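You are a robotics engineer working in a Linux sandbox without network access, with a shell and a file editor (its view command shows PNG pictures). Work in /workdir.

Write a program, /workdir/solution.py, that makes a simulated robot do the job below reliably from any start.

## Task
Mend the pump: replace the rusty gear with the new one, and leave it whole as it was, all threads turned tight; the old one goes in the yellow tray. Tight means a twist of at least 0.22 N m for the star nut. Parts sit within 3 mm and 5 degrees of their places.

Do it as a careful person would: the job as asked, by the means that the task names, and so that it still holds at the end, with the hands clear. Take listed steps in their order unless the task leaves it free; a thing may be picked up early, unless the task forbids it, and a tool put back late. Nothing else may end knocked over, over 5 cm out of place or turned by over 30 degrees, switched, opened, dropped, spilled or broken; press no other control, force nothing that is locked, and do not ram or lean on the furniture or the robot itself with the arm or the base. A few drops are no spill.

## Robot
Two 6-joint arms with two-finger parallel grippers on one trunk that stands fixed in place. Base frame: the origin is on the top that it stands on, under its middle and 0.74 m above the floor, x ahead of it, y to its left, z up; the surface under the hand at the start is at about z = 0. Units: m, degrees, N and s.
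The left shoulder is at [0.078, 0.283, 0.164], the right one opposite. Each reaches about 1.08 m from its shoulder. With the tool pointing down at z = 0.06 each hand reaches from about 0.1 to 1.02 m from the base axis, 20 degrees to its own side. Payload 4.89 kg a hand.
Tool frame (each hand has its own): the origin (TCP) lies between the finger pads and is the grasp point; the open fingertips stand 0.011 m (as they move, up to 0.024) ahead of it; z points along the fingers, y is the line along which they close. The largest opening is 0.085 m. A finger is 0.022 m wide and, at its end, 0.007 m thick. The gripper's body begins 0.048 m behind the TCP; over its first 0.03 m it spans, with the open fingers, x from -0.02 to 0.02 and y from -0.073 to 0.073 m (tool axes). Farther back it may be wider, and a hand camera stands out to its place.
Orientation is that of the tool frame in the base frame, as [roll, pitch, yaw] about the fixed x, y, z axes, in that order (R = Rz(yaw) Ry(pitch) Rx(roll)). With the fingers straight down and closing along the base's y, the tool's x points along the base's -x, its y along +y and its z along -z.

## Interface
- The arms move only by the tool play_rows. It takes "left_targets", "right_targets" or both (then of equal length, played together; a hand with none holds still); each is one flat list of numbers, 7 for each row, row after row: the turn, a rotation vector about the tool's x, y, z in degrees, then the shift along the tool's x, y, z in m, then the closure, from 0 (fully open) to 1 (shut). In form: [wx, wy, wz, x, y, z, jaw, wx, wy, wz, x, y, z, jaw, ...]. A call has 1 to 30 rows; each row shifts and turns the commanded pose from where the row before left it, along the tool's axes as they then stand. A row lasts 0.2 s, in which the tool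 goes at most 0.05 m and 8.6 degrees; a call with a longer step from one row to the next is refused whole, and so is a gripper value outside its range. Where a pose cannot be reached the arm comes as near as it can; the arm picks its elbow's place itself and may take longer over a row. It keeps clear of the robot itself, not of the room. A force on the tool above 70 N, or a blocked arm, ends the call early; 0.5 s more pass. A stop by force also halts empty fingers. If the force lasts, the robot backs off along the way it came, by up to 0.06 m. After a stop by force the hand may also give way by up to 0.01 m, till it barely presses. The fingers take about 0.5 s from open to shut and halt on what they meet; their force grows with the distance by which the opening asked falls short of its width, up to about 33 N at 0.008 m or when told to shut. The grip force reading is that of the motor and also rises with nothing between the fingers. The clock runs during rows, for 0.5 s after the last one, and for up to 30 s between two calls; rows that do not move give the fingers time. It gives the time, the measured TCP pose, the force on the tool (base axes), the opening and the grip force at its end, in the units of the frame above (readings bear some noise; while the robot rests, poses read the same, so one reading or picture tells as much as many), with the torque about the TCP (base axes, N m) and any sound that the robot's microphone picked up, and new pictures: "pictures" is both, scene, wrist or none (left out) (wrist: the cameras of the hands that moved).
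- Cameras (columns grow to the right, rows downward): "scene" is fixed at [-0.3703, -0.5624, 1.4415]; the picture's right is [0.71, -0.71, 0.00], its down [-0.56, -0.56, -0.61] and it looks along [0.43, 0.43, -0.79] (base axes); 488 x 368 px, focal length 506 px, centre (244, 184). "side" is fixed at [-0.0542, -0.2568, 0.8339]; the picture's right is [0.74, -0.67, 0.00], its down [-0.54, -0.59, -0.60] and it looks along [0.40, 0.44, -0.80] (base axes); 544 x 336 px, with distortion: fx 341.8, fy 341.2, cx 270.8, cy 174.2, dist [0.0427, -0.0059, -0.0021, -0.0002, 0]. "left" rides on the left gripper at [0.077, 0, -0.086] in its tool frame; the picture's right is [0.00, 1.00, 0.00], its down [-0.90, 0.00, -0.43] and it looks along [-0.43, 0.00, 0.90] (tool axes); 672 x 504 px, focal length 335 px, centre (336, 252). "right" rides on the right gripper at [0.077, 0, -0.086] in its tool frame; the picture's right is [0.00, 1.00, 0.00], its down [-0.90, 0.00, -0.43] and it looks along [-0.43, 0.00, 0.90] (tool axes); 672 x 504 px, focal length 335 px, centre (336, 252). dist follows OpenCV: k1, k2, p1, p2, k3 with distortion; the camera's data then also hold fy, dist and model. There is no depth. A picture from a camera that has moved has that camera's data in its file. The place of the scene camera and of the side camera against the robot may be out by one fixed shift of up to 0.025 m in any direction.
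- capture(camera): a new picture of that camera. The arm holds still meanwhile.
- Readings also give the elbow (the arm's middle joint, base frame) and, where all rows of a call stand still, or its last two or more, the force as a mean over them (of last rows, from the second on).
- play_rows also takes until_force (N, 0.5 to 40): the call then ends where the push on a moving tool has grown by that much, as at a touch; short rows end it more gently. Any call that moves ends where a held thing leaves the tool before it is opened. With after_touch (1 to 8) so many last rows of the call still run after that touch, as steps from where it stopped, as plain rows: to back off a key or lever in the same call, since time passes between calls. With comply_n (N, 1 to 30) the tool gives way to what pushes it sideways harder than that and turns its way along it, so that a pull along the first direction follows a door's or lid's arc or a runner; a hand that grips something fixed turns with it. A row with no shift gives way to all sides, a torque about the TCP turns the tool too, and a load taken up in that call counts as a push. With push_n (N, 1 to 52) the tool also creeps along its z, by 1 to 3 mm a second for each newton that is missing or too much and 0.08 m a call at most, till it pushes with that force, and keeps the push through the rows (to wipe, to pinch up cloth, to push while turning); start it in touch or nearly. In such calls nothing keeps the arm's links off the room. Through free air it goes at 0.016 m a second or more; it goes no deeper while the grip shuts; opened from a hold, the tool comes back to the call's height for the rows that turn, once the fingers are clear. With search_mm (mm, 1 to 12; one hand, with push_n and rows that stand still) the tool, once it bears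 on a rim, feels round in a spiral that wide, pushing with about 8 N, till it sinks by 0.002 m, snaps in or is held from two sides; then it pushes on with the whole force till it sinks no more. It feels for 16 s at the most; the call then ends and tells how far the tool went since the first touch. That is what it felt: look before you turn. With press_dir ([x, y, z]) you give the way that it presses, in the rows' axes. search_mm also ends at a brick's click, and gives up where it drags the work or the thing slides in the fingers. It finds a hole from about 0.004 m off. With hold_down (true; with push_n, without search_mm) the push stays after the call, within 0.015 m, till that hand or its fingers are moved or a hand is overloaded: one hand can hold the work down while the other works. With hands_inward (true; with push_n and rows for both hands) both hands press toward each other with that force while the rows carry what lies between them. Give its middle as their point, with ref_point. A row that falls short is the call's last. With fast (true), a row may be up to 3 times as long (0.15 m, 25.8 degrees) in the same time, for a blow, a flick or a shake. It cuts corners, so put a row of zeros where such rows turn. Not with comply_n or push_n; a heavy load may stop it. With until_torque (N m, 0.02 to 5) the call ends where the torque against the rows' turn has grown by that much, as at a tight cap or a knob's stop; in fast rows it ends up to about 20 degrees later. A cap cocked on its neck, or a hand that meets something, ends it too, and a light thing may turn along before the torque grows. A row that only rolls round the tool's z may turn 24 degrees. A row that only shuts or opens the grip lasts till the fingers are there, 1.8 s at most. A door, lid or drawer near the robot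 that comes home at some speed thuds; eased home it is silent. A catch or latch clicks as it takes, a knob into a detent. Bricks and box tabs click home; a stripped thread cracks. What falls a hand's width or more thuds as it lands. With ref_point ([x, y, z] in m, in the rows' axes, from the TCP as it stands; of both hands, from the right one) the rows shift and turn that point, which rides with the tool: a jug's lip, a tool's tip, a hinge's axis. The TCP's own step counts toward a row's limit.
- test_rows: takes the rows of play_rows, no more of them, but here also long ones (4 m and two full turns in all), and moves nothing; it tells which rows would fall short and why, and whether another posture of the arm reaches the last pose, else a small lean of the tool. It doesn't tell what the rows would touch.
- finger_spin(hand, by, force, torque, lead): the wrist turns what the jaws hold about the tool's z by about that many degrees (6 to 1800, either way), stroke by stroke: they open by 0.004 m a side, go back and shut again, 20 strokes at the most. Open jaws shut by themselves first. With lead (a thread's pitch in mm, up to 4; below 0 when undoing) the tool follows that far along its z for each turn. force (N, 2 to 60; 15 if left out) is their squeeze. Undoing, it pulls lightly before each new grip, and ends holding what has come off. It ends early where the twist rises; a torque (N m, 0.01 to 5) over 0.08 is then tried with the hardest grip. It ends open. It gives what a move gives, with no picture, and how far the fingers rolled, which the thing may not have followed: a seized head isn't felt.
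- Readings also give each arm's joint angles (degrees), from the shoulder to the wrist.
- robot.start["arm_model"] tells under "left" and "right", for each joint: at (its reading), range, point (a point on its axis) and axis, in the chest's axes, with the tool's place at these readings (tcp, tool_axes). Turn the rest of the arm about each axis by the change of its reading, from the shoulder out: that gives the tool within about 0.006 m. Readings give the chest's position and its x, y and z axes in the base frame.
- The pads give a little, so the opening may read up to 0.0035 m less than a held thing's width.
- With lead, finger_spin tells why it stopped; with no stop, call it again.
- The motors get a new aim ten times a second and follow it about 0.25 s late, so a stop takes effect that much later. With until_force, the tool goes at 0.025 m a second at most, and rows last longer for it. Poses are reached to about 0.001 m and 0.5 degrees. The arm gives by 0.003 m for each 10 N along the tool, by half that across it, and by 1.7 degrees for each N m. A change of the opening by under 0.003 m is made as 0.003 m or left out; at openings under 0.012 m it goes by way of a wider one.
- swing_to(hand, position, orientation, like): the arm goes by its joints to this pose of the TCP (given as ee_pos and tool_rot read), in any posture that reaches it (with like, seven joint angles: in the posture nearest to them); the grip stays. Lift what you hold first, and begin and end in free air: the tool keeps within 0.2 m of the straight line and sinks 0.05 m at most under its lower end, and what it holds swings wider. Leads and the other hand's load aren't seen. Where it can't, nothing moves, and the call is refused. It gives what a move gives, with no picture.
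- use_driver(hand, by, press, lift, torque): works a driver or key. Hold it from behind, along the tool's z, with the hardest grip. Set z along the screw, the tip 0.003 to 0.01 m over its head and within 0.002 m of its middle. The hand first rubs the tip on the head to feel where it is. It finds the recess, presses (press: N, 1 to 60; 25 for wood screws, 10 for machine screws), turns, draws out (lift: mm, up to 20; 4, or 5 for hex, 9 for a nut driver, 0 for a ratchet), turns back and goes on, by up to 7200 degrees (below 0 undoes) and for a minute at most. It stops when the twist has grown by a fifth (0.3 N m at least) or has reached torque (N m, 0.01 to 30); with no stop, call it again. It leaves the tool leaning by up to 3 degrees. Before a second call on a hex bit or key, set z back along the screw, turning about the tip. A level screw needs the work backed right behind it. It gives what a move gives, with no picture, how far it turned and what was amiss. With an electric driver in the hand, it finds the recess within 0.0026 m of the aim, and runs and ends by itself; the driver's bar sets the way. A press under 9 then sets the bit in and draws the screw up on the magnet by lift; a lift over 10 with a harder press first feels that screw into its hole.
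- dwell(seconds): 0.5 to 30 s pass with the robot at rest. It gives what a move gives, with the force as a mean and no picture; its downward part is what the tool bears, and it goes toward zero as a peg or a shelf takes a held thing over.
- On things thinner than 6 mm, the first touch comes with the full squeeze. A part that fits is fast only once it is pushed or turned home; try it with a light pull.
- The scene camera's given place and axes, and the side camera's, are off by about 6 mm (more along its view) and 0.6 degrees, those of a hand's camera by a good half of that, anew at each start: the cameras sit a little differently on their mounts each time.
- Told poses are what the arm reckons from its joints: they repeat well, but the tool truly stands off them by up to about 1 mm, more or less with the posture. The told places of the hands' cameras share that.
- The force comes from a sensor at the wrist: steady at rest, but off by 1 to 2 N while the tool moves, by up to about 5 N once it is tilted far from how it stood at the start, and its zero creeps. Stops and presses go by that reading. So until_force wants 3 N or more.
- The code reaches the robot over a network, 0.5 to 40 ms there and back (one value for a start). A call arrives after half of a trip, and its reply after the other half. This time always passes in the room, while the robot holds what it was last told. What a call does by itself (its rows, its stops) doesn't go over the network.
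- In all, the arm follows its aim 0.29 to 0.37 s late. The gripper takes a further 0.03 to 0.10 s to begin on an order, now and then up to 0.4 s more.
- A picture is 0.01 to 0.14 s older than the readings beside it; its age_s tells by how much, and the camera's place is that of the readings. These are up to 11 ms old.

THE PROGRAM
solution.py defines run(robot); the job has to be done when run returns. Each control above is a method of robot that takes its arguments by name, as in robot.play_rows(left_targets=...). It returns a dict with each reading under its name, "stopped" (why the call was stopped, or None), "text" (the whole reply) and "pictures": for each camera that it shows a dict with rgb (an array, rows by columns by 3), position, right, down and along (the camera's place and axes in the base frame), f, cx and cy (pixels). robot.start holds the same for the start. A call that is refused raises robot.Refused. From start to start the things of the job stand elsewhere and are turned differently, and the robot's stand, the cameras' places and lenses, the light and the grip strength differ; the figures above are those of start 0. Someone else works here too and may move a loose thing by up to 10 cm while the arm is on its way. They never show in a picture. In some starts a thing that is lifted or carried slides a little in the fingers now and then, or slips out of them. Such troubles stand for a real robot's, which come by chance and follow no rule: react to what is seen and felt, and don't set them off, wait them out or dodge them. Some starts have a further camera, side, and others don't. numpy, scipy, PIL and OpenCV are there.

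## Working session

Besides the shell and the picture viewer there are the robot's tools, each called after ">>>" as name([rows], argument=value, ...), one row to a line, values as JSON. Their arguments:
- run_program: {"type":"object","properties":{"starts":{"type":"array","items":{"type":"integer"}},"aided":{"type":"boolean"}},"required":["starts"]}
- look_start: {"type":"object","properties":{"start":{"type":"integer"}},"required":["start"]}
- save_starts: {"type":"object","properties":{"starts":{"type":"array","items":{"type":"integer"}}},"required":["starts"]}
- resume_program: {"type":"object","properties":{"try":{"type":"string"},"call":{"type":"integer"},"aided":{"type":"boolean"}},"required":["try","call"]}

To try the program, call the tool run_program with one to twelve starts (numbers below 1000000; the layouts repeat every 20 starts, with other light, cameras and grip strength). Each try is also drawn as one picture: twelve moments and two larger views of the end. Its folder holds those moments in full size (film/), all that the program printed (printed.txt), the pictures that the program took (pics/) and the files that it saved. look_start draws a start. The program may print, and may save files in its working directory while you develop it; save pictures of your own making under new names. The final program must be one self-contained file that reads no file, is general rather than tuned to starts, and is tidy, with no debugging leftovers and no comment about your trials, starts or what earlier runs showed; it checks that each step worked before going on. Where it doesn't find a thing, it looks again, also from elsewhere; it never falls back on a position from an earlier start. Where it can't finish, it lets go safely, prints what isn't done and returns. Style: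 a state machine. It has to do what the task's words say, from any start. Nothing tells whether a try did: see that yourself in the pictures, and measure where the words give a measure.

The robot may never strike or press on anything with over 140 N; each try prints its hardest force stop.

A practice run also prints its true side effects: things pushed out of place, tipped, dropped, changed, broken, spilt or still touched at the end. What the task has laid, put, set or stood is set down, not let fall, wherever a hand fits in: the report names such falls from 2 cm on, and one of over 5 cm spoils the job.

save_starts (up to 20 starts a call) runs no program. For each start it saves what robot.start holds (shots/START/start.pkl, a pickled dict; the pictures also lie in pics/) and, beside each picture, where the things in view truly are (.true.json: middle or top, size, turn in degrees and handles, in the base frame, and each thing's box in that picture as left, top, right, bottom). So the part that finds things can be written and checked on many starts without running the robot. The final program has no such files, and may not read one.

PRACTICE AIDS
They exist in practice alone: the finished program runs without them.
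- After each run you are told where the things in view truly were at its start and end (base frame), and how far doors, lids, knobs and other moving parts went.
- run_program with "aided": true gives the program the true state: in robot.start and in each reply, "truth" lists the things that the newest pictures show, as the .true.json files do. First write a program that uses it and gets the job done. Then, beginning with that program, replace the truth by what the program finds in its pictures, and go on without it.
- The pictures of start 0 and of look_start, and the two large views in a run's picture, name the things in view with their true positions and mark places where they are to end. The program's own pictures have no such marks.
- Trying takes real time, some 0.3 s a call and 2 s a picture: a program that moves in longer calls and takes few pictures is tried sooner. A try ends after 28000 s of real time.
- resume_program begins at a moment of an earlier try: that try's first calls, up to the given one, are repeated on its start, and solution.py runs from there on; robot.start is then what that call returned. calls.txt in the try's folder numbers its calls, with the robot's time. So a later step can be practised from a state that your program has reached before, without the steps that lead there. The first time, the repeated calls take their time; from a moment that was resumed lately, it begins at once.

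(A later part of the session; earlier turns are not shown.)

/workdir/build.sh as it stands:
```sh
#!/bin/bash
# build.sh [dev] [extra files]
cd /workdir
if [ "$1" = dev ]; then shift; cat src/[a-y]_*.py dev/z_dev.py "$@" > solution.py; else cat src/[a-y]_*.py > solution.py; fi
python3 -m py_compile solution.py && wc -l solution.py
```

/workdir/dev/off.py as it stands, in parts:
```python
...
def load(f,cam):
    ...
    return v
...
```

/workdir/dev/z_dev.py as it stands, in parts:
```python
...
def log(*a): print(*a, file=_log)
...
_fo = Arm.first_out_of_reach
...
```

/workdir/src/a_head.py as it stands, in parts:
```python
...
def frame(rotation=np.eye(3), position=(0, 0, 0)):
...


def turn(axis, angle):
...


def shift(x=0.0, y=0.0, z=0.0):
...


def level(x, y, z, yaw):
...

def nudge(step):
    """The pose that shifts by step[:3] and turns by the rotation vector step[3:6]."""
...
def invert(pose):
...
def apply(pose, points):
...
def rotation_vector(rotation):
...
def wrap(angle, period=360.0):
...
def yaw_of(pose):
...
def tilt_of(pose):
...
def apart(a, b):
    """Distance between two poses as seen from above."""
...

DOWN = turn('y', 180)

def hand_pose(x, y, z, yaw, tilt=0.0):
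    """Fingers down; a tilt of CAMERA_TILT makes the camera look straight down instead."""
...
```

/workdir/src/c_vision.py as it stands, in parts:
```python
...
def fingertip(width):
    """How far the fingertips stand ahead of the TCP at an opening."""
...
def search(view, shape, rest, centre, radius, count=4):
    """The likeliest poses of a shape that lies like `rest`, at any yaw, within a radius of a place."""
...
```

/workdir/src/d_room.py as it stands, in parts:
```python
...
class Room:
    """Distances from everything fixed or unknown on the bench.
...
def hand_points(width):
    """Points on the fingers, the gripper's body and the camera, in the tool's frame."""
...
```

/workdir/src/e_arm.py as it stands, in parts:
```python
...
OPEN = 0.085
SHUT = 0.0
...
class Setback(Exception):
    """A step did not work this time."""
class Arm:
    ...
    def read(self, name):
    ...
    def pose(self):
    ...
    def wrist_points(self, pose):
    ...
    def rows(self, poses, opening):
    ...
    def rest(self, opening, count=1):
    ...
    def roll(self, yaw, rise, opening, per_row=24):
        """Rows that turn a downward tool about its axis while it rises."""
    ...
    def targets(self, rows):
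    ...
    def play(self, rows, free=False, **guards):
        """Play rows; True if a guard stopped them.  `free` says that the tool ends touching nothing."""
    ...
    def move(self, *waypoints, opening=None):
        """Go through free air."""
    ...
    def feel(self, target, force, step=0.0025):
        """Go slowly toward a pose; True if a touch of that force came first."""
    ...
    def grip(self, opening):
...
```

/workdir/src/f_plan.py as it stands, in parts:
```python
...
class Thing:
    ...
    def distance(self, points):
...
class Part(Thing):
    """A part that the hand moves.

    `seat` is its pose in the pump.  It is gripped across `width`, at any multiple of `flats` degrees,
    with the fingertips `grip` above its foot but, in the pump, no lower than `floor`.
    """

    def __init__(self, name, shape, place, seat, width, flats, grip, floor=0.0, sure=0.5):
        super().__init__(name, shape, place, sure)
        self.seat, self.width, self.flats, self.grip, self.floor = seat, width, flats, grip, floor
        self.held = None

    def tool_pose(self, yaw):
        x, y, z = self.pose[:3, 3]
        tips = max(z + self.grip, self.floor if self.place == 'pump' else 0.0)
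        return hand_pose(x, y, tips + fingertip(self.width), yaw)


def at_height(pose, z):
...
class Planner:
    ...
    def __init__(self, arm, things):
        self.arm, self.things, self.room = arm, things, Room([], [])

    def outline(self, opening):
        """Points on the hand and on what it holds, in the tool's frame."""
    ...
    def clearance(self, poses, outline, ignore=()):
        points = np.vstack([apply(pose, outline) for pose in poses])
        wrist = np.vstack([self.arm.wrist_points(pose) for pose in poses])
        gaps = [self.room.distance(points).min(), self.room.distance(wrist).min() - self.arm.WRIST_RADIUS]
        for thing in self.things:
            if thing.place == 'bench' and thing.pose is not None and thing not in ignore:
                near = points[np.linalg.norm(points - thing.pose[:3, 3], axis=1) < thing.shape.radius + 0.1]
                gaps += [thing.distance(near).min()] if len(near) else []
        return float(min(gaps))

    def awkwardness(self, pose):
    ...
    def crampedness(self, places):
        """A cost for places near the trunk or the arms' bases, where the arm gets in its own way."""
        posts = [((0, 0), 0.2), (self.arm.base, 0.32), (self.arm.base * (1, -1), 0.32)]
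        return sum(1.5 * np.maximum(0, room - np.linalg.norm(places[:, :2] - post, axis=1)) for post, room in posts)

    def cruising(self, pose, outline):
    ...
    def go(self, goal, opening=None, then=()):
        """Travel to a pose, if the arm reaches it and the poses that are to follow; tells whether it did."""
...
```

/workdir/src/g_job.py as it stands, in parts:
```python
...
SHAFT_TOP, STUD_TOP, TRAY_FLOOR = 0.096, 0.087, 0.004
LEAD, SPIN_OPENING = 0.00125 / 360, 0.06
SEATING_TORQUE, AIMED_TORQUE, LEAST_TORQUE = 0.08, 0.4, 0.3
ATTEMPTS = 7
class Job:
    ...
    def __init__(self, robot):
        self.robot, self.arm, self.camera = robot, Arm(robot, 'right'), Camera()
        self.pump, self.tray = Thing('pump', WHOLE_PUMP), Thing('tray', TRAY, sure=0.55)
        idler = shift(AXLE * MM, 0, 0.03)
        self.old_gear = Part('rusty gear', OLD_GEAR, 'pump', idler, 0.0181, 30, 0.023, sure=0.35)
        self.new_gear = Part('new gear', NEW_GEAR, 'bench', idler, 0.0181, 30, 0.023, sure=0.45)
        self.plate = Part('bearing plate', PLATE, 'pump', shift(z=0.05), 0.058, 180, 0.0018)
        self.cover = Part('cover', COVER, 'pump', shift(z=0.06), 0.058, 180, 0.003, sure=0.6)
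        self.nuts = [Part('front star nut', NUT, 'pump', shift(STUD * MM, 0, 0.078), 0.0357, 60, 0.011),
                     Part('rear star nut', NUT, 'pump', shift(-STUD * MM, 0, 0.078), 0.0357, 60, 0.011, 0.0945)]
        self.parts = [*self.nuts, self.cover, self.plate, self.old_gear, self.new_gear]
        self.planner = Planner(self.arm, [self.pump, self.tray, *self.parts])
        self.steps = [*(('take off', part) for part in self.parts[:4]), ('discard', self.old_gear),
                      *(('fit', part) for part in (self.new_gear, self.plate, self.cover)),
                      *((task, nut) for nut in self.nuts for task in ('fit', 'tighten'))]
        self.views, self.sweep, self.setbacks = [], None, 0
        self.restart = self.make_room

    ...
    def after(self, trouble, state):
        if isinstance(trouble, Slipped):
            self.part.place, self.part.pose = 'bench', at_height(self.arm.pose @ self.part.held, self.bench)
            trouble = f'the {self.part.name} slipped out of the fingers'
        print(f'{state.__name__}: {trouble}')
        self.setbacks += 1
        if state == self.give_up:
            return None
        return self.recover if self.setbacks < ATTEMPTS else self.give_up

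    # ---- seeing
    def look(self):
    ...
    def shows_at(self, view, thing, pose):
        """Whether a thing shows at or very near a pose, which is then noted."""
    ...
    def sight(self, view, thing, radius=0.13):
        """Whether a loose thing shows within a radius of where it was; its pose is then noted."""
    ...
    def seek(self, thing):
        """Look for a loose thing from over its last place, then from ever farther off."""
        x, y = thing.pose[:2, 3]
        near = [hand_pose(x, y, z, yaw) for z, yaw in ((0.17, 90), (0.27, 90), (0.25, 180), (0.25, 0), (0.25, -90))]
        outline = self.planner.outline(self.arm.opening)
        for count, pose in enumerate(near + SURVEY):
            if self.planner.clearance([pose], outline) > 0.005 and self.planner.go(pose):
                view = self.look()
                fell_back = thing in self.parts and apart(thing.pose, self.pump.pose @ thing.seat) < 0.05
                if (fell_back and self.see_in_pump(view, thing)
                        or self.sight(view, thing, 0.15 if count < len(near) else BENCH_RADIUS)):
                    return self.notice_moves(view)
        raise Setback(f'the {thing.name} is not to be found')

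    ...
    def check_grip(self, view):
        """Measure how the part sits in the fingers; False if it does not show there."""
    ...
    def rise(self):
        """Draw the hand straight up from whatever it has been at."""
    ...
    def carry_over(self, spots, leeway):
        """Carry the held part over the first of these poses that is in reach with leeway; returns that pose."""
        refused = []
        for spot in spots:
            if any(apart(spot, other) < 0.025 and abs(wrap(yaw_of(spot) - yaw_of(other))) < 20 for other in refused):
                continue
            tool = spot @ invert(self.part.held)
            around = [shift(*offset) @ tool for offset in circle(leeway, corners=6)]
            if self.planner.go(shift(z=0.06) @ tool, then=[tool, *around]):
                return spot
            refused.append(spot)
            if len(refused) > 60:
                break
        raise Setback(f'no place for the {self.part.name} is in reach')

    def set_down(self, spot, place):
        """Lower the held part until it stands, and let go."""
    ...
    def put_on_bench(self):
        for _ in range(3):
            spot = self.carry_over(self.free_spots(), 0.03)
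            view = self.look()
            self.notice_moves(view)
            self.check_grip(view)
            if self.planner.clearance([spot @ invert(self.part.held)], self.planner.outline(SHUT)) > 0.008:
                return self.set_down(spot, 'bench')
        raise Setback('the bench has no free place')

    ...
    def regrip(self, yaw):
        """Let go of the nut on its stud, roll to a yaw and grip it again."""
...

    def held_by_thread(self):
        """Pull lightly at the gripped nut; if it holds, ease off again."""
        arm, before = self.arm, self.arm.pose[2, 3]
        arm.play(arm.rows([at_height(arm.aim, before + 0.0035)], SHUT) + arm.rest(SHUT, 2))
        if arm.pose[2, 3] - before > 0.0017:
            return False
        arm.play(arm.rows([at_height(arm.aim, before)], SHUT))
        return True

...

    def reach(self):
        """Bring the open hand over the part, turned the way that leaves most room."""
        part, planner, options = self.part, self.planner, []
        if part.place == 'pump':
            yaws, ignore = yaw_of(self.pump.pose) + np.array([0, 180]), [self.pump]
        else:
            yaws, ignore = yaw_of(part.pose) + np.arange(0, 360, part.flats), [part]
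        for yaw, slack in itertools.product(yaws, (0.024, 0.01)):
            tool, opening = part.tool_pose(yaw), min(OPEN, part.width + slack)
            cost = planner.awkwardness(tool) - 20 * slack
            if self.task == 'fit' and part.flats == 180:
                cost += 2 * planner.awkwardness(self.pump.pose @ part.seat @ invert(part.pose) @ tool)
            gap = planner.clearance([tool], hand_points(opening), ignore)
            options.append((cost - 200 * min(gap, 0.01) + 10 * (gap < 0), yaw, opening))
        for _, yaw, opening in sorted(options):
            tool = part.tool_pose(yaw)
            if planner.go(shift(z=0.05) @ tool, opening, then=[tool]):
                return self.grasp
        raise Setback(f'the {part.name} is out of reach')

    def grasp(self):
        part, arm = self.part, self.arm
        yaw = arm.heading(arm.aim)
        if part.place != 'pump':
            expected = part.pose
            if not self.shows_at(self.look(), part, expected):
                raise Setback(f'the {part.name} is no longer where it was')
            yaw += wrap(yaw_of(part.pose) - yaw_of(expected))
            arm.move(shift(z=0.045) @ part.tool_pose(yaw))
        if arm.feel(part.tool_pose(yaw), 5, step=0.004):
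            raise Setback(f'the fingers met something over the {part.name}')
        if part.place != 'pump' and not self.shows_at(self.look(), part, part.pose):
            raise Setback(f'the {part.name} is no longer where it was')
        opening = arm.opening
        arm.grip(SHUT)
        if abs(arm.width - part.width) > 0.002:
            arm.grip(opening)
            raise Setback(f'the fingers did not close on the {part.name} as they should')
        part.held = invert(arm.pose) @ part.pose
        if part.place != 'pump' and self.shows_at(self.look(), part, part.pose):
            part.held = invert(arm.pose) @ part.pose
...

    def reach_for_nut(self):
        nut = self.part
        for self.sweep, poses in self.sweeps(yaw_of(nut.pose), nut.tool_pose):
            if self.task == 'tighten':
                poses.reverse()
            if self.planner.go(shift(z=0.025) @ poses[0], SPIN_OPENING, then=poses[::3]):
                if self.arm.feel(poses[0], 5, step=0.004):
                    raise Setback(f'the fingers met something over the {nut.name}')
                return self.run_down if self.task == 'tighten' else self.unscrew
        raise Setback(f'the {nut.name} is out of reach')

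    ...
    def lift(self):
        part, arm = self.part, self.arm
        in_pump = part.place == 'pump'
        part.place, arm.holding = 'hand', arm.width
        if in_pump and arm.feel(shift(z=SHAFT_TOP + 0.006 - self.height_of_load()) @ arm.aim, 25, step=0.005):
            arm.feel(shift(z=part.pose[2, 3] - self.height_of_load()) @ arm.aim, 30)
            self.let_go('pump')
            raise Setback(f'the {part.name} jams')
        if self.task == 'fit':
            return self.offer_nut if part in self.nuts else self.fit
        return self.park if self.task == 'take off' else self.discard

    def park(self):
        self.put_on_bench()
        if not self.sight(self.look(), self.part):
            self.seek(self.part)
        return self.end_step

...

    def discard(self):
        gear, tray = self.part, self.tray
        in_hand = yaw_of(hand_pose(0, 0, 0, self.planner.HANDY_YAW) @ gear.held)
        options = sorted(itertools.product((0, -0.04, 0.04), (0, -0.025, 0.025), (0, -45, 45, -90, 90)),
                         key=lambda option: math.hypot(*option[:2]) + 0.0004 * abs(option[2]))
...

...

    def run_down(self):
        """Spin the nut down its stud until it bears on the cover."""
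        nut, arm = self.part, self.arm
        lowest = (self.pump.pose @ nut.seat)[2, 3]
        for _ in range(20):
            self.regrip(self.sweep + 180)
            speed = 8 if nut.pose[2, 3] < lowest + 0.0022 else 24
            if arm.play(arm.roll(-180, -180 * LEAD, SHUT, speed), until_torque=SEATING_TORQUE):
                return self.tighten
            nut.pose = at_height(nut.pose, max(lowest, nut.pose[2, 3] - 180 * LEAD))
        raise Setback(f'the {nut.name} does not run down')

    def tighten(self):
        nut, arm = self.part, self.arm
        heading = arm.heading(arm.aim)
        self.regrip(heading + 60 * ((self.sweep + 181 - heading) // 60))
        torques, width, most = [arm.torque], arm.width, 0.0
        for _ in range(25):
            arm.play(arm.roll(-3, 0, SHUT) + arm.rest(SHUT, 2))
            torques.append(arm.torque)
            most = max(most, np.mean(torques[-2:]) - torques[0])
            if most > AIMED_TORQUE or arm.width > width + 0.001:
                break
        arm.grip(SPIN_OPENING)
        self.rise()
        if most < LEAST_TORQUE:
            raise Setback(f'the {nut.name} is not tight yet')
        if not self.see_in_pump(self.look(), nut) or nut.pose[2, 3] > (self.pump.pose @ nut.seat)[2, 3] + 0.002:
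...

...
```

View /workdir/v/m.png

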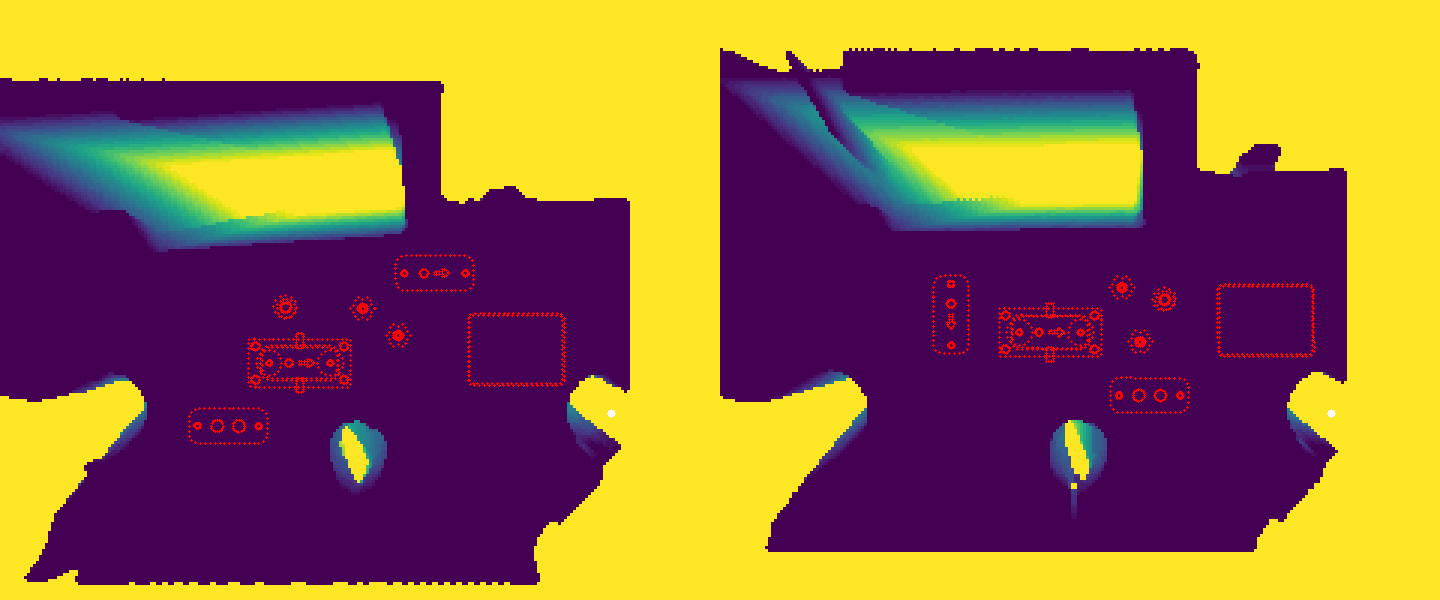

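```bash
cd /workdir && ls dev; grep -l RESUME dev/*; cat $(grep -l "def RESUME" dev/* | head -1) | cut -c1-300 | head -40
```

```text
cal0.npy
lib0.py
lib1.py
lib2.py
m1.py
m2.py
m3.py
meas.py
mont.py
off.py
sum.py
t1.py
t10.py
t11.py
t2.py
t3.py
t4.py
t5.py
t6.py
t7.py
t8.py
t9.py
x_reach.py
z_dev.py
dev/z_dev.py
```

```bash
cd /workdir && cat > dev/mkresume.py <<'E'
# usage: mkresume.py run/stNNN_state.pk [state] -> dev/x_resume.py (self-contained)
import sys,pickle,base64,zlib
d=pickle.load(open(sys.argv[1],'rb'))
if len(sys.argv)>2: d['state']=sys.argv[2]
blob=base64.b64encode(zlib.compress(pickle.dumps(d))).decode()
open('/workdir/dev/x_resume.py','w').write('''
import base64, zlib
_D = pickle.loads(zlib.decompress(base64.b64decode(%r)))
def RESUME(job):
    d = _D
    job.camera.mount, job.camera.bench_hue = d['mount'], d['hue']
    job.steps = job.steps[len(job.steps) - d['steps']:]
    job.sweep = d['sweep']; job.arm.aim, job.arm.opening, job.arm.holding = d['aim'], d['opening'], d['holding']
    for t in job.planner.things:
        t.place, t.pose, held, seat = d['things'][t.name]
        if seat is not None: t.held, t.seat = held, seat
    R = job.planner.room; R.heights = d['heights'].astype(float)
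    x, y, z = (R.CORNER[k] + R.CELL * np.arange(R.SIZE[k]) for k in range(3))
    solid = z < R.heights[..., None] - 1e-3
    for box in R.TRUNK:
        solid[np.ix_(*((axis >= low) & (axis <= high) for axis, (low, high) in zip((x, y, z), box)))] = True
    R.field = (ndimage.distance_transform_edt(~solid) - ndimage.distance_transform_edt(solid)) * R.CELL
    def first():
        job.restart = job.begin_step
        if 'HOOK' in globals(): return HOOK(job)
        return getattr(job, d['state'])
    job.restart = first
''' % blob)
print(d['call'], d['state'])
E
cat > dev/x_scan.py <<'E'
def HOOK(job):
    arm = job.arm
    arm.move(at_height(arm.aim, 0.2), hand_pose(0.28, -0.15, 0.2, 90))
    b = arm.base
    for dist in (0.2, 0.18, 0.16, 0.14):
      for az in (20, 60):
        x, y = b + dist * np.array([math.cos(math.radians(az)), math.sin(math.radians(az))])
        for lean in (0, 10, 20, 30):
            line = ''
            for yaw in (-45, 0, 45, 90, 135, 180):
                for side in (0, -45, 45):
                    # the wrist leans toward direction az+side
                    L = turn('z', az + side) @ turn('y', lean) @ turn('z', -az - side)
                    P = lambda z: shift(x, y, z) @ L @ hand_pose(0, 0, 0, yaw)
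                    r = _fo(arm, [P(0.16), P(0.052)], 0.04)
                    line += '.' if r is None else str(r)
                    if lean == 0: line += '  '; break
                line += ' '
            log('d %.2f az %d lean %2d ' % (dist, az, lean), line)
    log(job.robot.test_rows(**arm.targets(arm.rows(arm.line(arm.aim, hand_pose(0.19,-0.28,0.052,90),1,80),0.04)))['text'])
    log(job.robot.test_rows(**arm.targets(arm.rows(arm.line(arm.aim, hand_pose(0.17,-0.30,0.052,90),1,80),0.04)))['text'])
    return None
E
python3 dev/mkresume.py runs/016_start7/st188_discard.pk && ./build.sh dev dev/x_resume.py dev/x_scan.py; sed -n 185,191p runs/016_start7/calls.txt | cut -c1-150
```

```text
188 discard
1563 solution.py
185 337.7 s play_rows
186 341.0 s play_rows
187 342.6 s play_rows
188 346.3 s play_rows
189 347.4 s play_rows
190 348.0 s test_rows
191 350.8 s play_rows
```

>>> resume_program(try="016_start7", call=188, aided=true)

```text
start 7: the program ran to its end; ended at 375 s after 483 calls; force stops 0; side effects: op worn is still touched; picture: runs/017_start7/film.png
truly, at the start (base frame, m): drive gear middle [0.145, 0.118, 0.063], turned -90.0 degrees; new gear middle [0.237, 0.123, 0.02], turned -62.0 degrees; bearing plate middle [0.145, 0.1, 0.055], turned -90.0 degrees; pump cover middle [0.145, 0.1, 0.069], turned -90.0 degrees; star nut middle [0.145, 0.151, 0.089], turned -90.0 degrees; star nut middle [0.145, 0.049, 0.089], turned -90.0 degrees; yellow tray top [0.165, -0.26, 0.004], turned -90.0 degrees; repair tool box lid middle [0.489, -0.33, 0.167], turned to -0.0 degrees (shut 0.0, open 105.0); leaflet middle [0.436, 0.135, 0.133], turned -86.0 degrees; repair tool box middle [0.49, -0.33, 0.062], turned -90.0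 degrees
truly, at the end (base frame, m): drive gear middle [0.145, 0.118, 0.063], turned -90.0 degrees; new gear middle [0.237, 0.123, 0.02], turned -62.0 degrees; bearing plate middle [0.04, 0.22, 0.005], turned -90.0 degrees; pump cover middle [0.295, -0.125, 0.009], turned -90.0 degrees; star nut middle [0.191, -0.064, 0.011], turned 150.0 degrees; star nut middle [0.236, -0.005, 0.011], turned 150.0 degrees; rusty gear middle [0.279, -0.151, 0.172], turned -75.0 degrees; yellow tray top [0.165, -0.26, 0.004], turned -90.0 degrees; worn parts tray middle [0.165, -0.26, 0.013], turned -90.0 degrees; repair tool box lid middle [0.489, -0.33, 0.167], turned to -0.0 degrees (shut 0.0, open 105.0); repair tool box middle [0.49, -0.33, 0.062], turned -90.0 degrees; leaflet middle [0.436, 0.135, 0.133], turned -86.0 degrees
truly, parts that move: repair tool box lid turns from 0 (shut) to 105 (open) degrees: -0 at the start, -0 to -0 on the way, -0 at the end
```

```bash
cd /workdir && tail -40 runs/017_start7/log.txt | cut -c1-600
```

```text
    play 12  [ 280.  -150.   199.2   90.3    0.2] e [-0.1 -0.1 -0.3] F [ 0.7  0.4 -1.4] Mz -0.01 w 18.0  
d 0.20 az 20 lean  0  1   1   1   1   1   1   
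d 0.20 az 20 lean 10  .1. .1. ... ... ... ... 
d 0.20 az 20 lean 20  ... ... ... ... ... ..0 
d 0.20 az 20 lean 30  ... ... ... ... ... 0.0 
d 0.20 az 60 lean  0  1   1   1   1   1   1   
d 0.20 az 60 lean 10  ... .1. .1. ... ... ... 
d 0.20 az 60 lean 20  ... ... ... ... ... ... 
d 0.20 az 60 lean 30  ... ... ... ... ... ... 
d 0.18 az 20 lean  0  1   1   0   0   1   1   
d 0.18 az 20 lean 10  111 111 .11 .11 .11 .11 
d 0.18 az 20 lean 20  .1. .1. .1. ... ... ..0 
d 0.18 az 20 lean 30  ... ... ... ... ... 1.0 
d 0.18 az 60 lean  0  0   1   1   0   0   1   
d 0.18 az 60 lean 10  .11 111 111 .11 .11 .11 
d 0.18 az 60 lean 20  ... .1. .1. .1. ... ... 
d 0.18 az 60 lean 30  ... ... ... ... ... ... 
d 0.16 az 20 lean  0  0   0   0   0   0   0   
d 0.16 az 20 lean 10  101 101 101 101 101 101 
d 0.16 az 20 lean 20  101 101 .0. .0. .0. .00 
d 0.16 az 20 lean 30  .0. .0. .0. .0. .0. .00 
d 0.16 az 60 lean  0  0   0   0   0   0   0   
d 0.16 az 60 lean 10  101 101 101 101 101 101 
d 0.16 az 60 lean 20  .0. 101 .01 .0. .0. .0. 
d 0.16 az 60 lean 30  .0. .0. .0. .0. .0. .0. 
d 0.14 az 20 lean  0  0   0   0   0   0   0   
d 0.14 az 20 lean 10  100 000 000 000 000 000 
d 0.14 az 20 lean 20  101 101 101 101 000 101 
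d 0.14 az 20 lean 30  10. .01 .0. .0. 000 .00 
d 0.14 az 60 lean  0  0   0   0   0   0   0   
d 0.14 az 60 lean 10  000 100 000 000 000 000 
d 0.14 az 60 lean 20  101 101 101 101 101 000 
d 0.14 az 60 lean 30  .0. 101 .01 .0. .0. 000 
right hand would fall short: row 1 (row 1: the arm would meet the robot's body; short by 0.022 m and 0.0 degrees; no clear posture reaches the last pose from here; it does with the tool turned by [-15.0, 0.0, 0.0] degrees about the base axes)
right hand would fall short: row 1 (row 1: the arm would meet the robot's body; short by 0.053 m and 0.0 degrees; no clear posture reaches the last pose from here; it does with the tool turned by [-11.0, -11.0, 0.0] degrees about the base axes)
END real 638 cpu 9 clock 355
```

```bash
cd /workdir && N=40 python3 dev/sum.py runs/014_* runs/016_* | grep -E "^---|in hand|Slipped|no longer|met something|thud" | cut -c1-170
```

```text
--- 014_start0
  fit fit plate c233 |  in hand 0.92 [ -0.4 -0. -21.4 180. 0.2] -> [ -0.4 -0. -25. -179.9 0.4]
--- 014_start2
--- 014_start3
  park take off front nut c86 |  in hand 0.78 [ 0.1 0.2 -33.5 -0. 0.3] -> [ 0.6 -0. -29.9 -0.1 0.3]
  lift take off plate c180 | !! Slipped [194.9 149.8 121.9 90.1 179.9]
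--- 014_start4
  park take off rear nut c149 |  in hand 0.78 [ 0.2 -0.1 -33.8 -0. 0.1] -> [ 0.4 0.1 -34.9 -0.1 0.3]
  fit fit new gear c219 |  in hand 0.65 [ 0.5 0.1 -45.9 -0.1 0.2] -> [ -0.2 0.2 -44.6 0.6 0.2]
--- 014_start5
--- 014_start6
--- 016_start10
  grasp discard rusty gear c244 | !! Setback the rusty gear is no longer where it was [301.8 19.4 47.1 120.2 179.9]
--- 016_start11
  park take off cover c165 |  in hand 0.92 [ -0.5 -0.2 -22.8 179.9 0.2] -> [ -0.8 0. -28.6 180. 0.3]
  fit fit new gear c219 |  in hand 0.55 [ -0. 0.1 -46.8 -60. 0.1] -> [ -0.7 0. -45.7 -60.2 0.2]
  fit fit cover c257 |  in hand 0.92 [ 0.8 0. -22.9 180. 0.1] -> [ 0.6 0. -29.4 -179.9 0.6]
--- 016_start12
  park take off rear nut c144 |  in hand 0.78 [ 0.4 0.2 -33.4 0. 0.1] -> [ 0.9 0.1 -35. -0.1 0.4]
  fit fit new gear c215 |  in hand 0.78 [ -0.7 0.1 -46.6 -0.1 0.3] -> [ -1.6 0.2 -45.5 0.2 0.3]
--- 016_start13
  grasp fit plate c223 | !! Setback the bearing plate is no longer where it was [138.5 205.3 69.7 90.1 179.9]
--- 016_start14
  grasp fit plate c234 | !! Setback the bearing plate is no longer where it was [229.8 280.8 70.6 45.4 179.9]
--- 016_start16
  grasp fit rear nut c373 | !! Setback the rear star nut is no longer where it was [194.9 -0.3 83.6 -21.6 179.8]
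--- 016_start17
  park take off cover c161 |  in hand 0.91 [ -0.4 -0. -22.6 -179.9 0.1] -> [ -0.7 -0. -27.5 180. 0.3]
--- 016_start18
  fit fit plate c235 |  in hand 0.92 [ -0.4 -0.1 -20. -179.9 0.2] -> [ -0.1 -0.1 -24.9 -179.9 0.5]
--- 016_start19
  grasp fit plate c228 | !! Setback the bearing plate is no longer where it was [ 394.3 -154.9 71.3 -142.8 179.8]
  fit fit plate c242 |  in hand 0.91 [ -0.4 0.2 -21.3 179.9 0.1] -> [ -0.7 0.1 -25.6 -180. 0.1]
  fit fit plate c242 | !! Slipped [244.7 100. 111.5 -90.3 179.9]
  offer_nut fit front nut c296 |  in hand 0.83 [ -0. 0.1 -34.3 -0.1 0.1] -> [ 0.2 0.1 -30.9 -0.1 0.1]
--- 016_start7
--- 016_start8
--- 016_start9
  park take off plate c178 | !! Slipped [215.9 107.9 138.1 179.9 179.9]
```

```bash
cd /workdir && python3 - <<'E'
import re
def sub(f, a, b, n=1):
    s=open(f).read(); assert s.count(a)>=1, (f,a); assert n==0 or s.count(a)==n,(s.count(a),a); open(f,'w').write(s.replace(a,b))
P='src/f_plan.py'; G='src/g_job.py'
sub(P,'''    `seat` is its pose in the pump.  It is gripped across `width`, at any multiple of `flats` degrees,
    with the fingertips `grip` above its foot but, in the pump, no lower than `floor`.
''','''    `seat` is its pose in the pump.  It is gripped across `width`, at any multiple of `flats` degrees,
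    with the fingertips `grip` above its foot, but clear of the bench and, in the pump, of `floor`.
''')
sub(P,'''    def tool_pose(self, yaw):
        x, y, z = self.pose[:3, 3]
        tips = max(z + self.grip, self.floor if self.place == 'pump' else 0.0)
        return hand_pose(x, y, tips + fingertip(self.width), yaw)
''','''    def tool_pose(self, yaw, tilt=0.0):
        x, y, z = self.pose[:3, 3]
        tips = max(z + self.grip, self.floor if self.place == 'pump' else z + 0.0006)
        tips += 0.011 * abs(math.sin(math.radians(tilt)))
        return hand_pose(x, y, tips, yaw, tilt) @ shift(z=-fingertip(self.width))
''')
sub(P,'''        self.arm, self.things, self.room = arm, things, Room([], [])
''','''        self.arm, self.things, self.room = arm, things, Room([], [])
        self.posts = [(np.zeros(2), 0.12), (arm.base, 0.24), (arm.base * (1, -1), 0.24)]
''')
sub(P,'''        wrist = np.vstack([self.arm.wrist_points(pose) for pose in poses])
        gaps = [self.room.distance(points).min(), self.room.distance(wrist).min() - self.arm.WRIST_RADIUS]
''','''        wrist = np.vstack([self.arm.wrist_points(pose) for pose in poses])
        wrist = wrist[np.linalg.norm(wrist[:, :2] - self.arm.base, axis=1) > 0.18]  # the robot minds its own base
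        gaps = [self.room.distance(points).min(), *(self.room.distance(wrist) - self.arm.WRIST_RADIUS)]
''')
sub(P,'''        posts = [((0, 0), 0.2), (self.arm.base, 0.32), (self.arm.base * (1, -1), 0.32)]
        return sum(1.5 * np.maximum(0, room - np.linalg.norm(places[:, :2] - post, axis=1)) for post, room in posts)
''','''        return sum(1.5 * np.maximum(0, room + 0.08 - np.linalg.norm(places[..., :2] - post, axis=-1))
                   for post, room in self.posts)

    def clear_of_posts(self, place):
        """The nearest place that an upright hand reaches beside the trunk and the bases."""
        for post, room in self.posts:
            place = post + (place - post) * max(1.0, room / max(np.linalg.norm(place - post), 0.01))
        return place

    def leaning(self, pose, angle):
        """A pose tipped about its origin so that the wrist comes away from the nearest post."""
        away = min((pose[:2, 3] - post for post, _ in self.posts), key=np.linalg.norm)
        axis = np.array([-away[1], away[0], 0]) / np.linalg.norm(away)
        return frame(nudge(np.r_[0, 0, 0, angle * axis])[:3, :3] @ pose[:3, :3], pose[:3, 3])
''')
sub(G,'SEATING_TORQUE, AIMED_TORQUE, LEAST_TORQUE = 0.08, 0.4, 0.3','SEATING_TORQUE, AIMED_TORQUE, LEAST_TORQUE = 0.08, 0.42, 0.3')
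sub(G,"shift(z=0.05), 0.058, 180, 0.0018)","shift(z=0.05), 0.058, 180, -0.003)")
sub(G,'''        self.setbacks += 1
        if state == self.give_up:
            return None
        return self.recover if self.setbacks < ATTEMPTS else self.give_up
''','''        return None if state == self.give_up else self.again(self.recover, 1)

    def again(self, state, cost=0.5):
        """Go back to a state, unless this step has used up its attempts."""
        self.setbacks += cost
        return state if self.setbacks < ATTEMPTS else self.give_up
''')
sub(G,'''        x, y = thing.pose[:2, 3]
        near = [''','''        x, y = self.planner.clear_of_posts(thing.pose[:2, 3])
        near = [''')
sub(G,'''            if any(apart(spot, other) < 0.025 and abs(wrap(yaw_of(spot) - yaw_of(other))) < 20 for other in refused):
''','''            if any(apart(spot, other) < 0.025 and angle_between(spot, other) < 10 for other in refused):
''')
sub('src/a_head.py','''DOWN = turn(''','''def angle_between(a, b):
    return float(np.linalg.norm(rotation_vector(a[:3, :3] @ b[:3, :3].T)))


DOWN = turn(''')
sub(G,'''    def held_by_thread(self):''','''    def wind_up(self):
        """Take a new grip for tightening, as far back as the lobes allow; returns the stroke to be had."""
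        heading = self.arm.heading(self.arm.aim)
        heading += 60 * ((self.sweep + 181 - heading) // 60)
        self.regrip(heading)
        return heading - self.sweep

    def held_by_thread(self):''')
# reach / grasp / lift
s=open(G).read()
a=s.index('    def reach(self):'); b=s.index('    def reach_for_nut(self):')
s=s[:a]+'''    def reach(self):
        """Bring the open hand over the part, turned the way that leaves most room, and upright if it can be."""
        part, planner, options = self.part, self.planner, []
        if part.place == 'pump':
            yaws, tilts, ignore = yaw_of(self.pump.pose) + np.array([0, 180]), [0], [self.pump]
        else:
            yaws, tilts, ignore = yaw_of(part.pose) + np.arange(0, 360, part.flats), [0, -20, 20, -40], [part]
        for yaw, tilt in itertools.product(yaws, tilts):
            tool = part.tool_pose(yaw, tilt)
            cost = planner.awkwardness(tool) + abs(tilt) / 8
            if self.task == 'fit' and part.flats == 180:
                cost += 2 * planner.awkwardness(self.pump.pose @ part.seat @ invert(part.pose) @ tool)
            openings = [min(OPEN, part.width + slack) for slack in (0.024, 0.01)]
            gaps = [planner.clearance([tool], hand_points(opening), ignore) for opening in openings]
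            options.append(min((cost - 20 * opening - 200 * min(gap, 0.01) + 10 * (gap < 0), yaw, tilt, opening)
                               for opening, gap in zip(openings, gaps)))
        for _, yaw, tilt, opening in sorted(options):
            tool = part.tool_pose(yaw, tilt)
            if planner.go(shift(z=0.05) @ tool, opening, then=[tool]):
                part.held = invert(tool) @ part.pose
                return self.grasp
        raise Setback(f'the {part.name} is out of reach')

    def grasp(self):
        part, arm = self.part, self.arm
        if part.place != 'pump':
            if not self.shows_at(self.look(), part, part.pose):
                raise Setback(f'the {part.name} is no longer where it was')
            arm.move(shift(z=0.045) @ part.pose @ invert(part.held))
        if arm.feel(part.pose @ invert(part.held), 5, step=0.004):
            raise Setback(f'the fingers met something over the {part.name}')
        if part.place != 'pump' and not self.shows_at(self.look(), part, part.pose):
            raise Setback(f'the {part.name} is no longer where it was')
        opening = arm.opening
        arm.grip(SHUT)
        if abs(arm.width - part.width) > 0.002:
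            arm.grip(opening)
            raise Setback(f'the fingers did not close on the {part.name} as they should')
        if part.place != 'pump':
            self.shows_at(self.look(), part, part.pose)
        part.held = invert(arm.pose) @ part.pose
        return self.lift

'''+s[b:]
a=s.index("        if self.task == 'fit':\n            return self.offer_nut"); b=s.index('    def park(self):')
s=s[:a]+'''        if self.task == 'take off':
            return self.park
        if tilt_of(DOWN @ part.held) > 10:
            return self.again(self.recover)
        return self.discard if self.task == 'discard' else self.offer_nut if part in self.nuts else self.fit

'''+s[b:]
a=s.index('    def discard(self):'); b=s.index("        self.check_grip(view)\n        self.set_down(spot, 'bench')")
s=s[:a]+'''    def tray_spots(self):
        """Poses in the tray for the held gear, the handiest first; beside a base the hand has to lean."""
        gear, tray, planner, options = self.part, self.tray, self.planner, []
        in_hand = yaw_of(hand_pose(0, 0, 0, planner.HANDY_YAW) @ gear.held)
        for x, y, turned, lean in itertools.product((0, -0.045, 0.045), (0, -0.027, 0.027), (0, -60, 60), (0, 15)):
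            place = apply(tray.pose, np.array([x, y, TRAY_FLOOR + gear.shape.radius * math.sin(math.radians(lean))]))
            cost = math.hypot(x, y) + planner.crampedness(place) + 0.0004 * abs(turned) + 0.004 * lean
            options.append((cost, planner.leaning(level(*place, in_hand + turned), lean)))
        outline = planner.outline(gear.width + 0.018)
        for _, spot in sorted(options, key=lambda option: option[0]):
            if planner.clearance([spot @ invert(gear.held)], outline, [tray]) > 0.005:
                yield spot

    def discard(self):
        gear, tray = self.part, self.tray
        spot = self.carry_over(self.tray_spots(), 0.005)
        expected, view = tray.pose, self.look()
        if not self.sight(view, tray):
            self.seek(tray)
            return self.again(self.discard)
        if apart(tray.pose, expected) > 0.005:
            return self.again(self.discard)
'''+s[b:]
a=s.index('    def run_down(self):'); b=s.index("        arm.grip(SPIN_OPENING)\n        self.rise()")
s=s[:a]+'''    def run_down(self):
        """Spin the nut down its stud until it bears on the cover."""
        nut, arm = self.part, self.arm
        lowest = (self.pump.pose @ nut.seat)[2, 3]
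        for _ in range(20):
            stroke, speed = self.wind_up(), 8 if nut.pose[2, 3] < lowest + 0.0022 else 24
            stopped = arm.play(arm.roll(-stroke, -stroke * LEAD, SHUT, speed), until_torque=SEATING_TORQUE)
            turned = self.sweep + stroke - arm.heading(arm.aim)
            nut.pose = at_height(nut.pose, max(lowest, nut.pose[2, 3] - turned * LEAD))
            if stopped:
                return self.tighten
        raise Setback(f'the {nut.name} does not run down')

    def tighten(self):
        """Turn on by small steps, reading the twist at rest after each."""
        nut, arm = self.part, self.arm
        self.wind_up()
        zero, width, twists, most = arm.torque, arm.width, [0.0, 0.0], 0.0
        for count in range(25):
            arm.play(arm.roll(-3, 0, SHUT) + arm.rest(SHUT, 2))
            twists.append(arm.torque - zero)
            most = max(most, np.median(twists[-3:]))
            if count == 4 and most < SEATING_TORQUE:
                return self.again(self.run_down)
            if most > AIMED_TORQUE or arm.width > width + 0.001:
                break
'''+s[b:]
open(G,'w').write(s)
E
python3 dev/mkresume.py runs/016_start7/st188_discard.pk && ./build.sh dev dev/x_resume.py
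```

```text
188 discard
1579 solution.py
```

>>> resume_program(try="016_start7", call=188, aided=true)

```text
start 7: the program ran to its end; ended at 774 s after 232 calls; force stops 0; side effects: none; picture: runs/018_start7/film.png
truly, at the start (base frame, m): drive gear middle [0.145, 0.118, 0.063], turned -90.0 degrees; new gear middle [0.237, 0.123, 0.02], turned -62.0 degrees; bearing plate middle [0.145, 0.1, 0.055], turned -90.0 degrees; pump cover middle [0.145, 0.1, 0.069], turned -90.0 degrees; star nut middle [0.145, 0.151, 0.089], turned -90.0 degrees; star nut middle [0.145, 0.049, 0.089], turned -90.0 degrees; yellow tray top [0.165, -0.26, 0.004], turned -90.0 degrees; repair tool box lid middle [0.489, -0.33, 0.167], turned to -0.0 degrees (shut 0.0, open 105.0); leaflet middle [0.436, 0.135, 0.133], turned -86.0 degrees; repair tool box middle [0.49, -0.33, 0.062], turned -90.0 degrees
truly, at the end (base frame, m): drive gear middle [0.145, 0.118, 0.063], turned -91.0 degrees; new gear middle [0.145, 0.082, 0.05], turned -105.0 degrees; bearing plate middle [0.145, 0.1, 0.055], turned -90.0 degrees; pump cover middle [0.145, 0.1, 0.069], turned -90.0 degrees; star nut middle [0.145, 0.151, 0.089], turned -175.0 degrees; star nut middle [0.145, 0.049, 0.089], turned -119.0 degrees; rusty gear middle [0.194, -0.215, 0.024], turned -74.0 degrees; yellow tray top [0.165, -0.26, 0.004], turned -90.0 degrees; worn parts tray middle [0.165, -0.26, 0.013], turned -90.0 degrees; repair tool box lid middle [0.489, -0.33, 0.167], turned to -0.0 degrees (shut 0.0, open 105.0); repair tool box middle [0.49, -0.33, 0.062], turned -90.0 degrees
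truly, parts that move: repair tool box lid turns from 0 (shut) to 105 (open) degrees: -0 at the start, -0 to -0 on the way, -0 at the end
The pump is mended and the rusty gear is in the tray.
```

```bash
cd /workdir && cat > dev/tight.py <<'E'
import sys,re
for d in sys.argv[1:]:
    st=None; seq=[]
    for l in open(d+'/log.txt'):
        if l.startswith('=='):
            if st and seq: print(d[5:],' '.join(seq))
            st=l.startswith('== tighten'); seq=[]
        elif st:
            m=re.search(r'play 3 .*Mz (\S+) w (\S+)',l)
            if m and float(m.group(2))<45: seq.append(m.group(1)[1:] if m.group(1)[0]=='0' else m.group(1))
            m=re.search(r'see_in_pump.* true \[.*\] (\S+)',l)
            if m and m.group(1)!='None': seq.append('-> past %.0f'%((-30-float(m.group(1))-10)%60+10))
            if '!!' in l: seq.append(l.strip()[:60])
E
python3 dev/tight.py runs/018_start7; awk '/^== discard/{p=1} /^== read_teeth/{p=0} p' runs/018_start7/log.txt | cut -c1-150
```

```text
018_start7 .07 .10 .15 .27 .29 .19 .42 .33 .47 -> past 29
018_start7 .05 .08 .10 .10 .21 .30 .43 .37 .41 -> past 25
== discard ('discard', 'rusty gear')  clock 346 real 11 cpu 7 call 0
    play 15  [ 194.3 -214.8  111.7   90.3    0.1] e [-0.2  0.2 -0.1] F [ 0.8 -0.5 -0.9] Mz 0.00 w 18.0  
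  look 1 [ 194.3 -214.8  111.7   90.3    0.1] w 18.0
    shows_at tray True [ 167.7 -260.3    0.7   90.     0. ] 0.70 true [0.165, -0.26, 0.013] -90.0 0
    sight tray True [ 167.7 -260.3    0.7   90.     0. ] 0.70 true [0.165, -0.26, 0.013] -90.0 0
    in hand 0.76 [   0.1   -0.1  -47.5 -164.6    0.1] -> [  -0.6   -0.1  -46.8 -165.3    0.2]
    play 10 {'until_force': 4} [ 194.8 -214.2   64.    90.8    0.1] e [0.3 0.1 0.4] F [ 0.2 -0.6 -1.1] Mz -0.01 w 18.0  
    play 11 {'until_force': 4} [ 194.8 -213.9   52.2   90.7    0.1] e [ 0.4  0.4 -0. ] F [ 0.3 -0.5  0.5] Mz 0.00 w 18.0 row 9 (right hand): the force
    play 1  [ 194.8 -213.9   52.2   90.7    0.1] e [ 0.4  0.4 -0. ] F [ 0.3 -0.4  0.7] Mz 0.00 w 36.0  
    play 3  [ 194.8 -213.9  137.6   90.7    0.1] e [ 0.3  0.3 -0. ] F [ 1.1 -0.3 -0.1] Mz -0.02 w 36.0  
  look 2 [ 194.8 -213.9  137.6   90.7    0.1] w 36.0
    shows_at tray True [ 167.8 -260.3    0.8   90.     0. ] 0.74 true [0.165, -0.26, 0.013] -90.0 0
    sight tray True [ 167.8 -260.3    0.8   90.     0. ] 0.74 true [0.165, -0.26, 0.013] -90.0 0
    shows_at rusty gear True [ 194.8 -214.5    4.6  -74.2    0. ] 0.66 true [0.194, -0.215, 0.024] -74.0 0
    sight rusty gear True [ 194.8 -214.5    4.6  -74.2    0. ] 0.66 true [0.194, -0.215, 0.024] -74.0 0
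```

View /workdir/runs/018_start7/film.png

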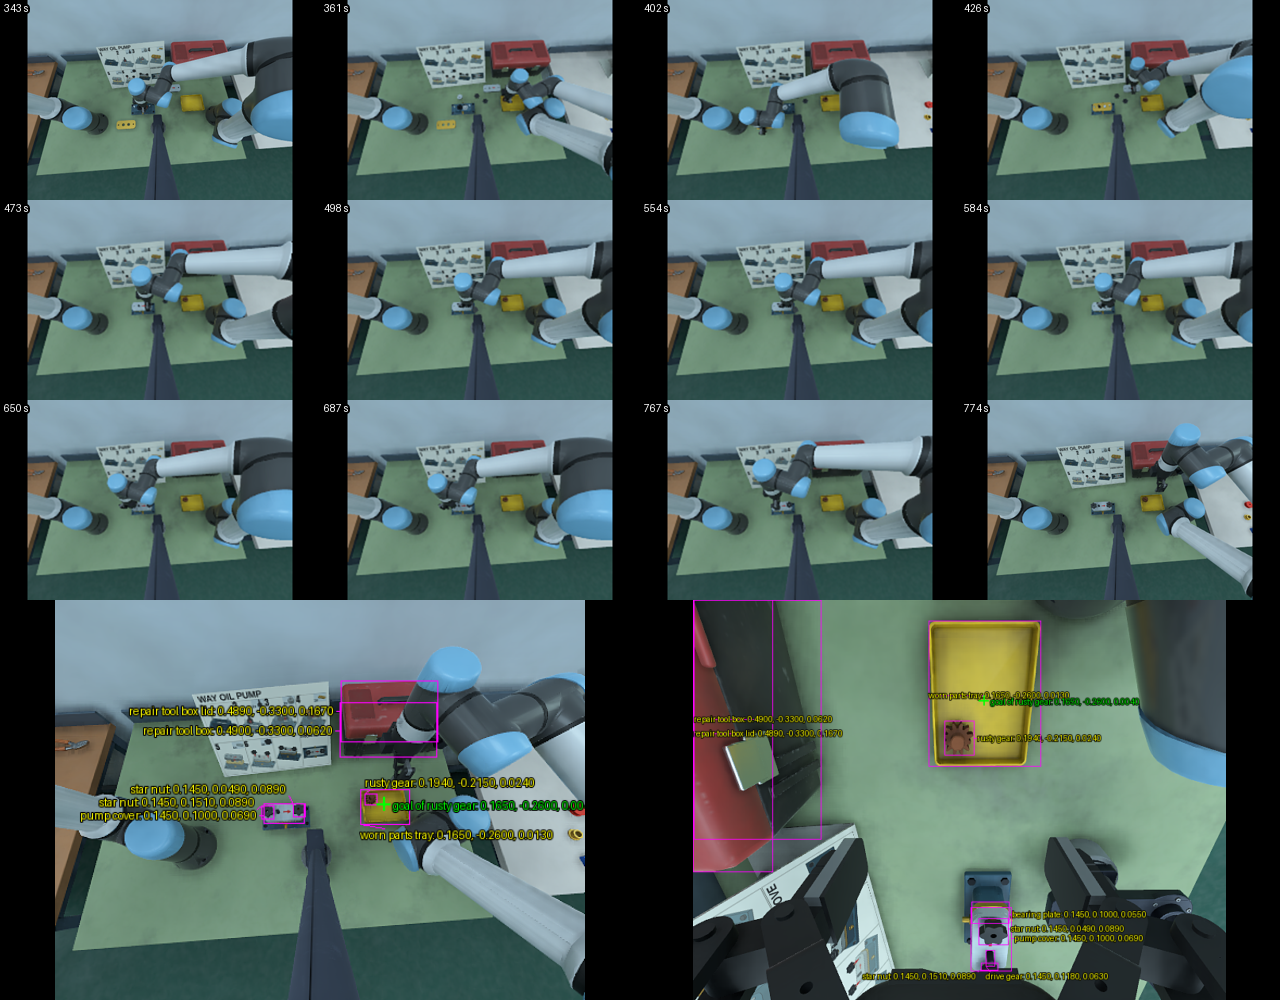

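```bash
cd /workdir && python3 - <<'E'
def sub(f, a, b, n=1):
    s=open(f).read(); assert s.count(a)==n,(s.count(a),a); open(f,'w').write(s.replace(a,b))
G='src/g_job.py'
sub(G,'''        for x, y, turned, lean in itertools.product((0, -0.045, 0.045), (0, -0.027, 0.027), (0, -60, 60), (0, 15)):
''','''        for x, y, turned, lean in itertools.product(np.linspace(-0.044, 0.044, 5), (0, -0.024, 0.024),
                                                    (0, -60, 60), (0, 15)):
''')
sub(G,'''            cost = math.hypot(x, y) + planner.crampedness(place) + 0.0004 * abs(turned) + 0.004 * lean
''','''            cost = math.hypot(x, y) + 0.2 * planner.crampedness(place) + 0.0004 * abs(turned) + 0.003 * lean
''')
sub(G,'apart(spot, other) < 0.025 and','apart(spot, other) < 0.02 and')
sub(G,'''        return sum(1.5 *''','''        return sum(1.5 *''',0)
E
./build.sh dev
```

```text
1558 solution.py
```

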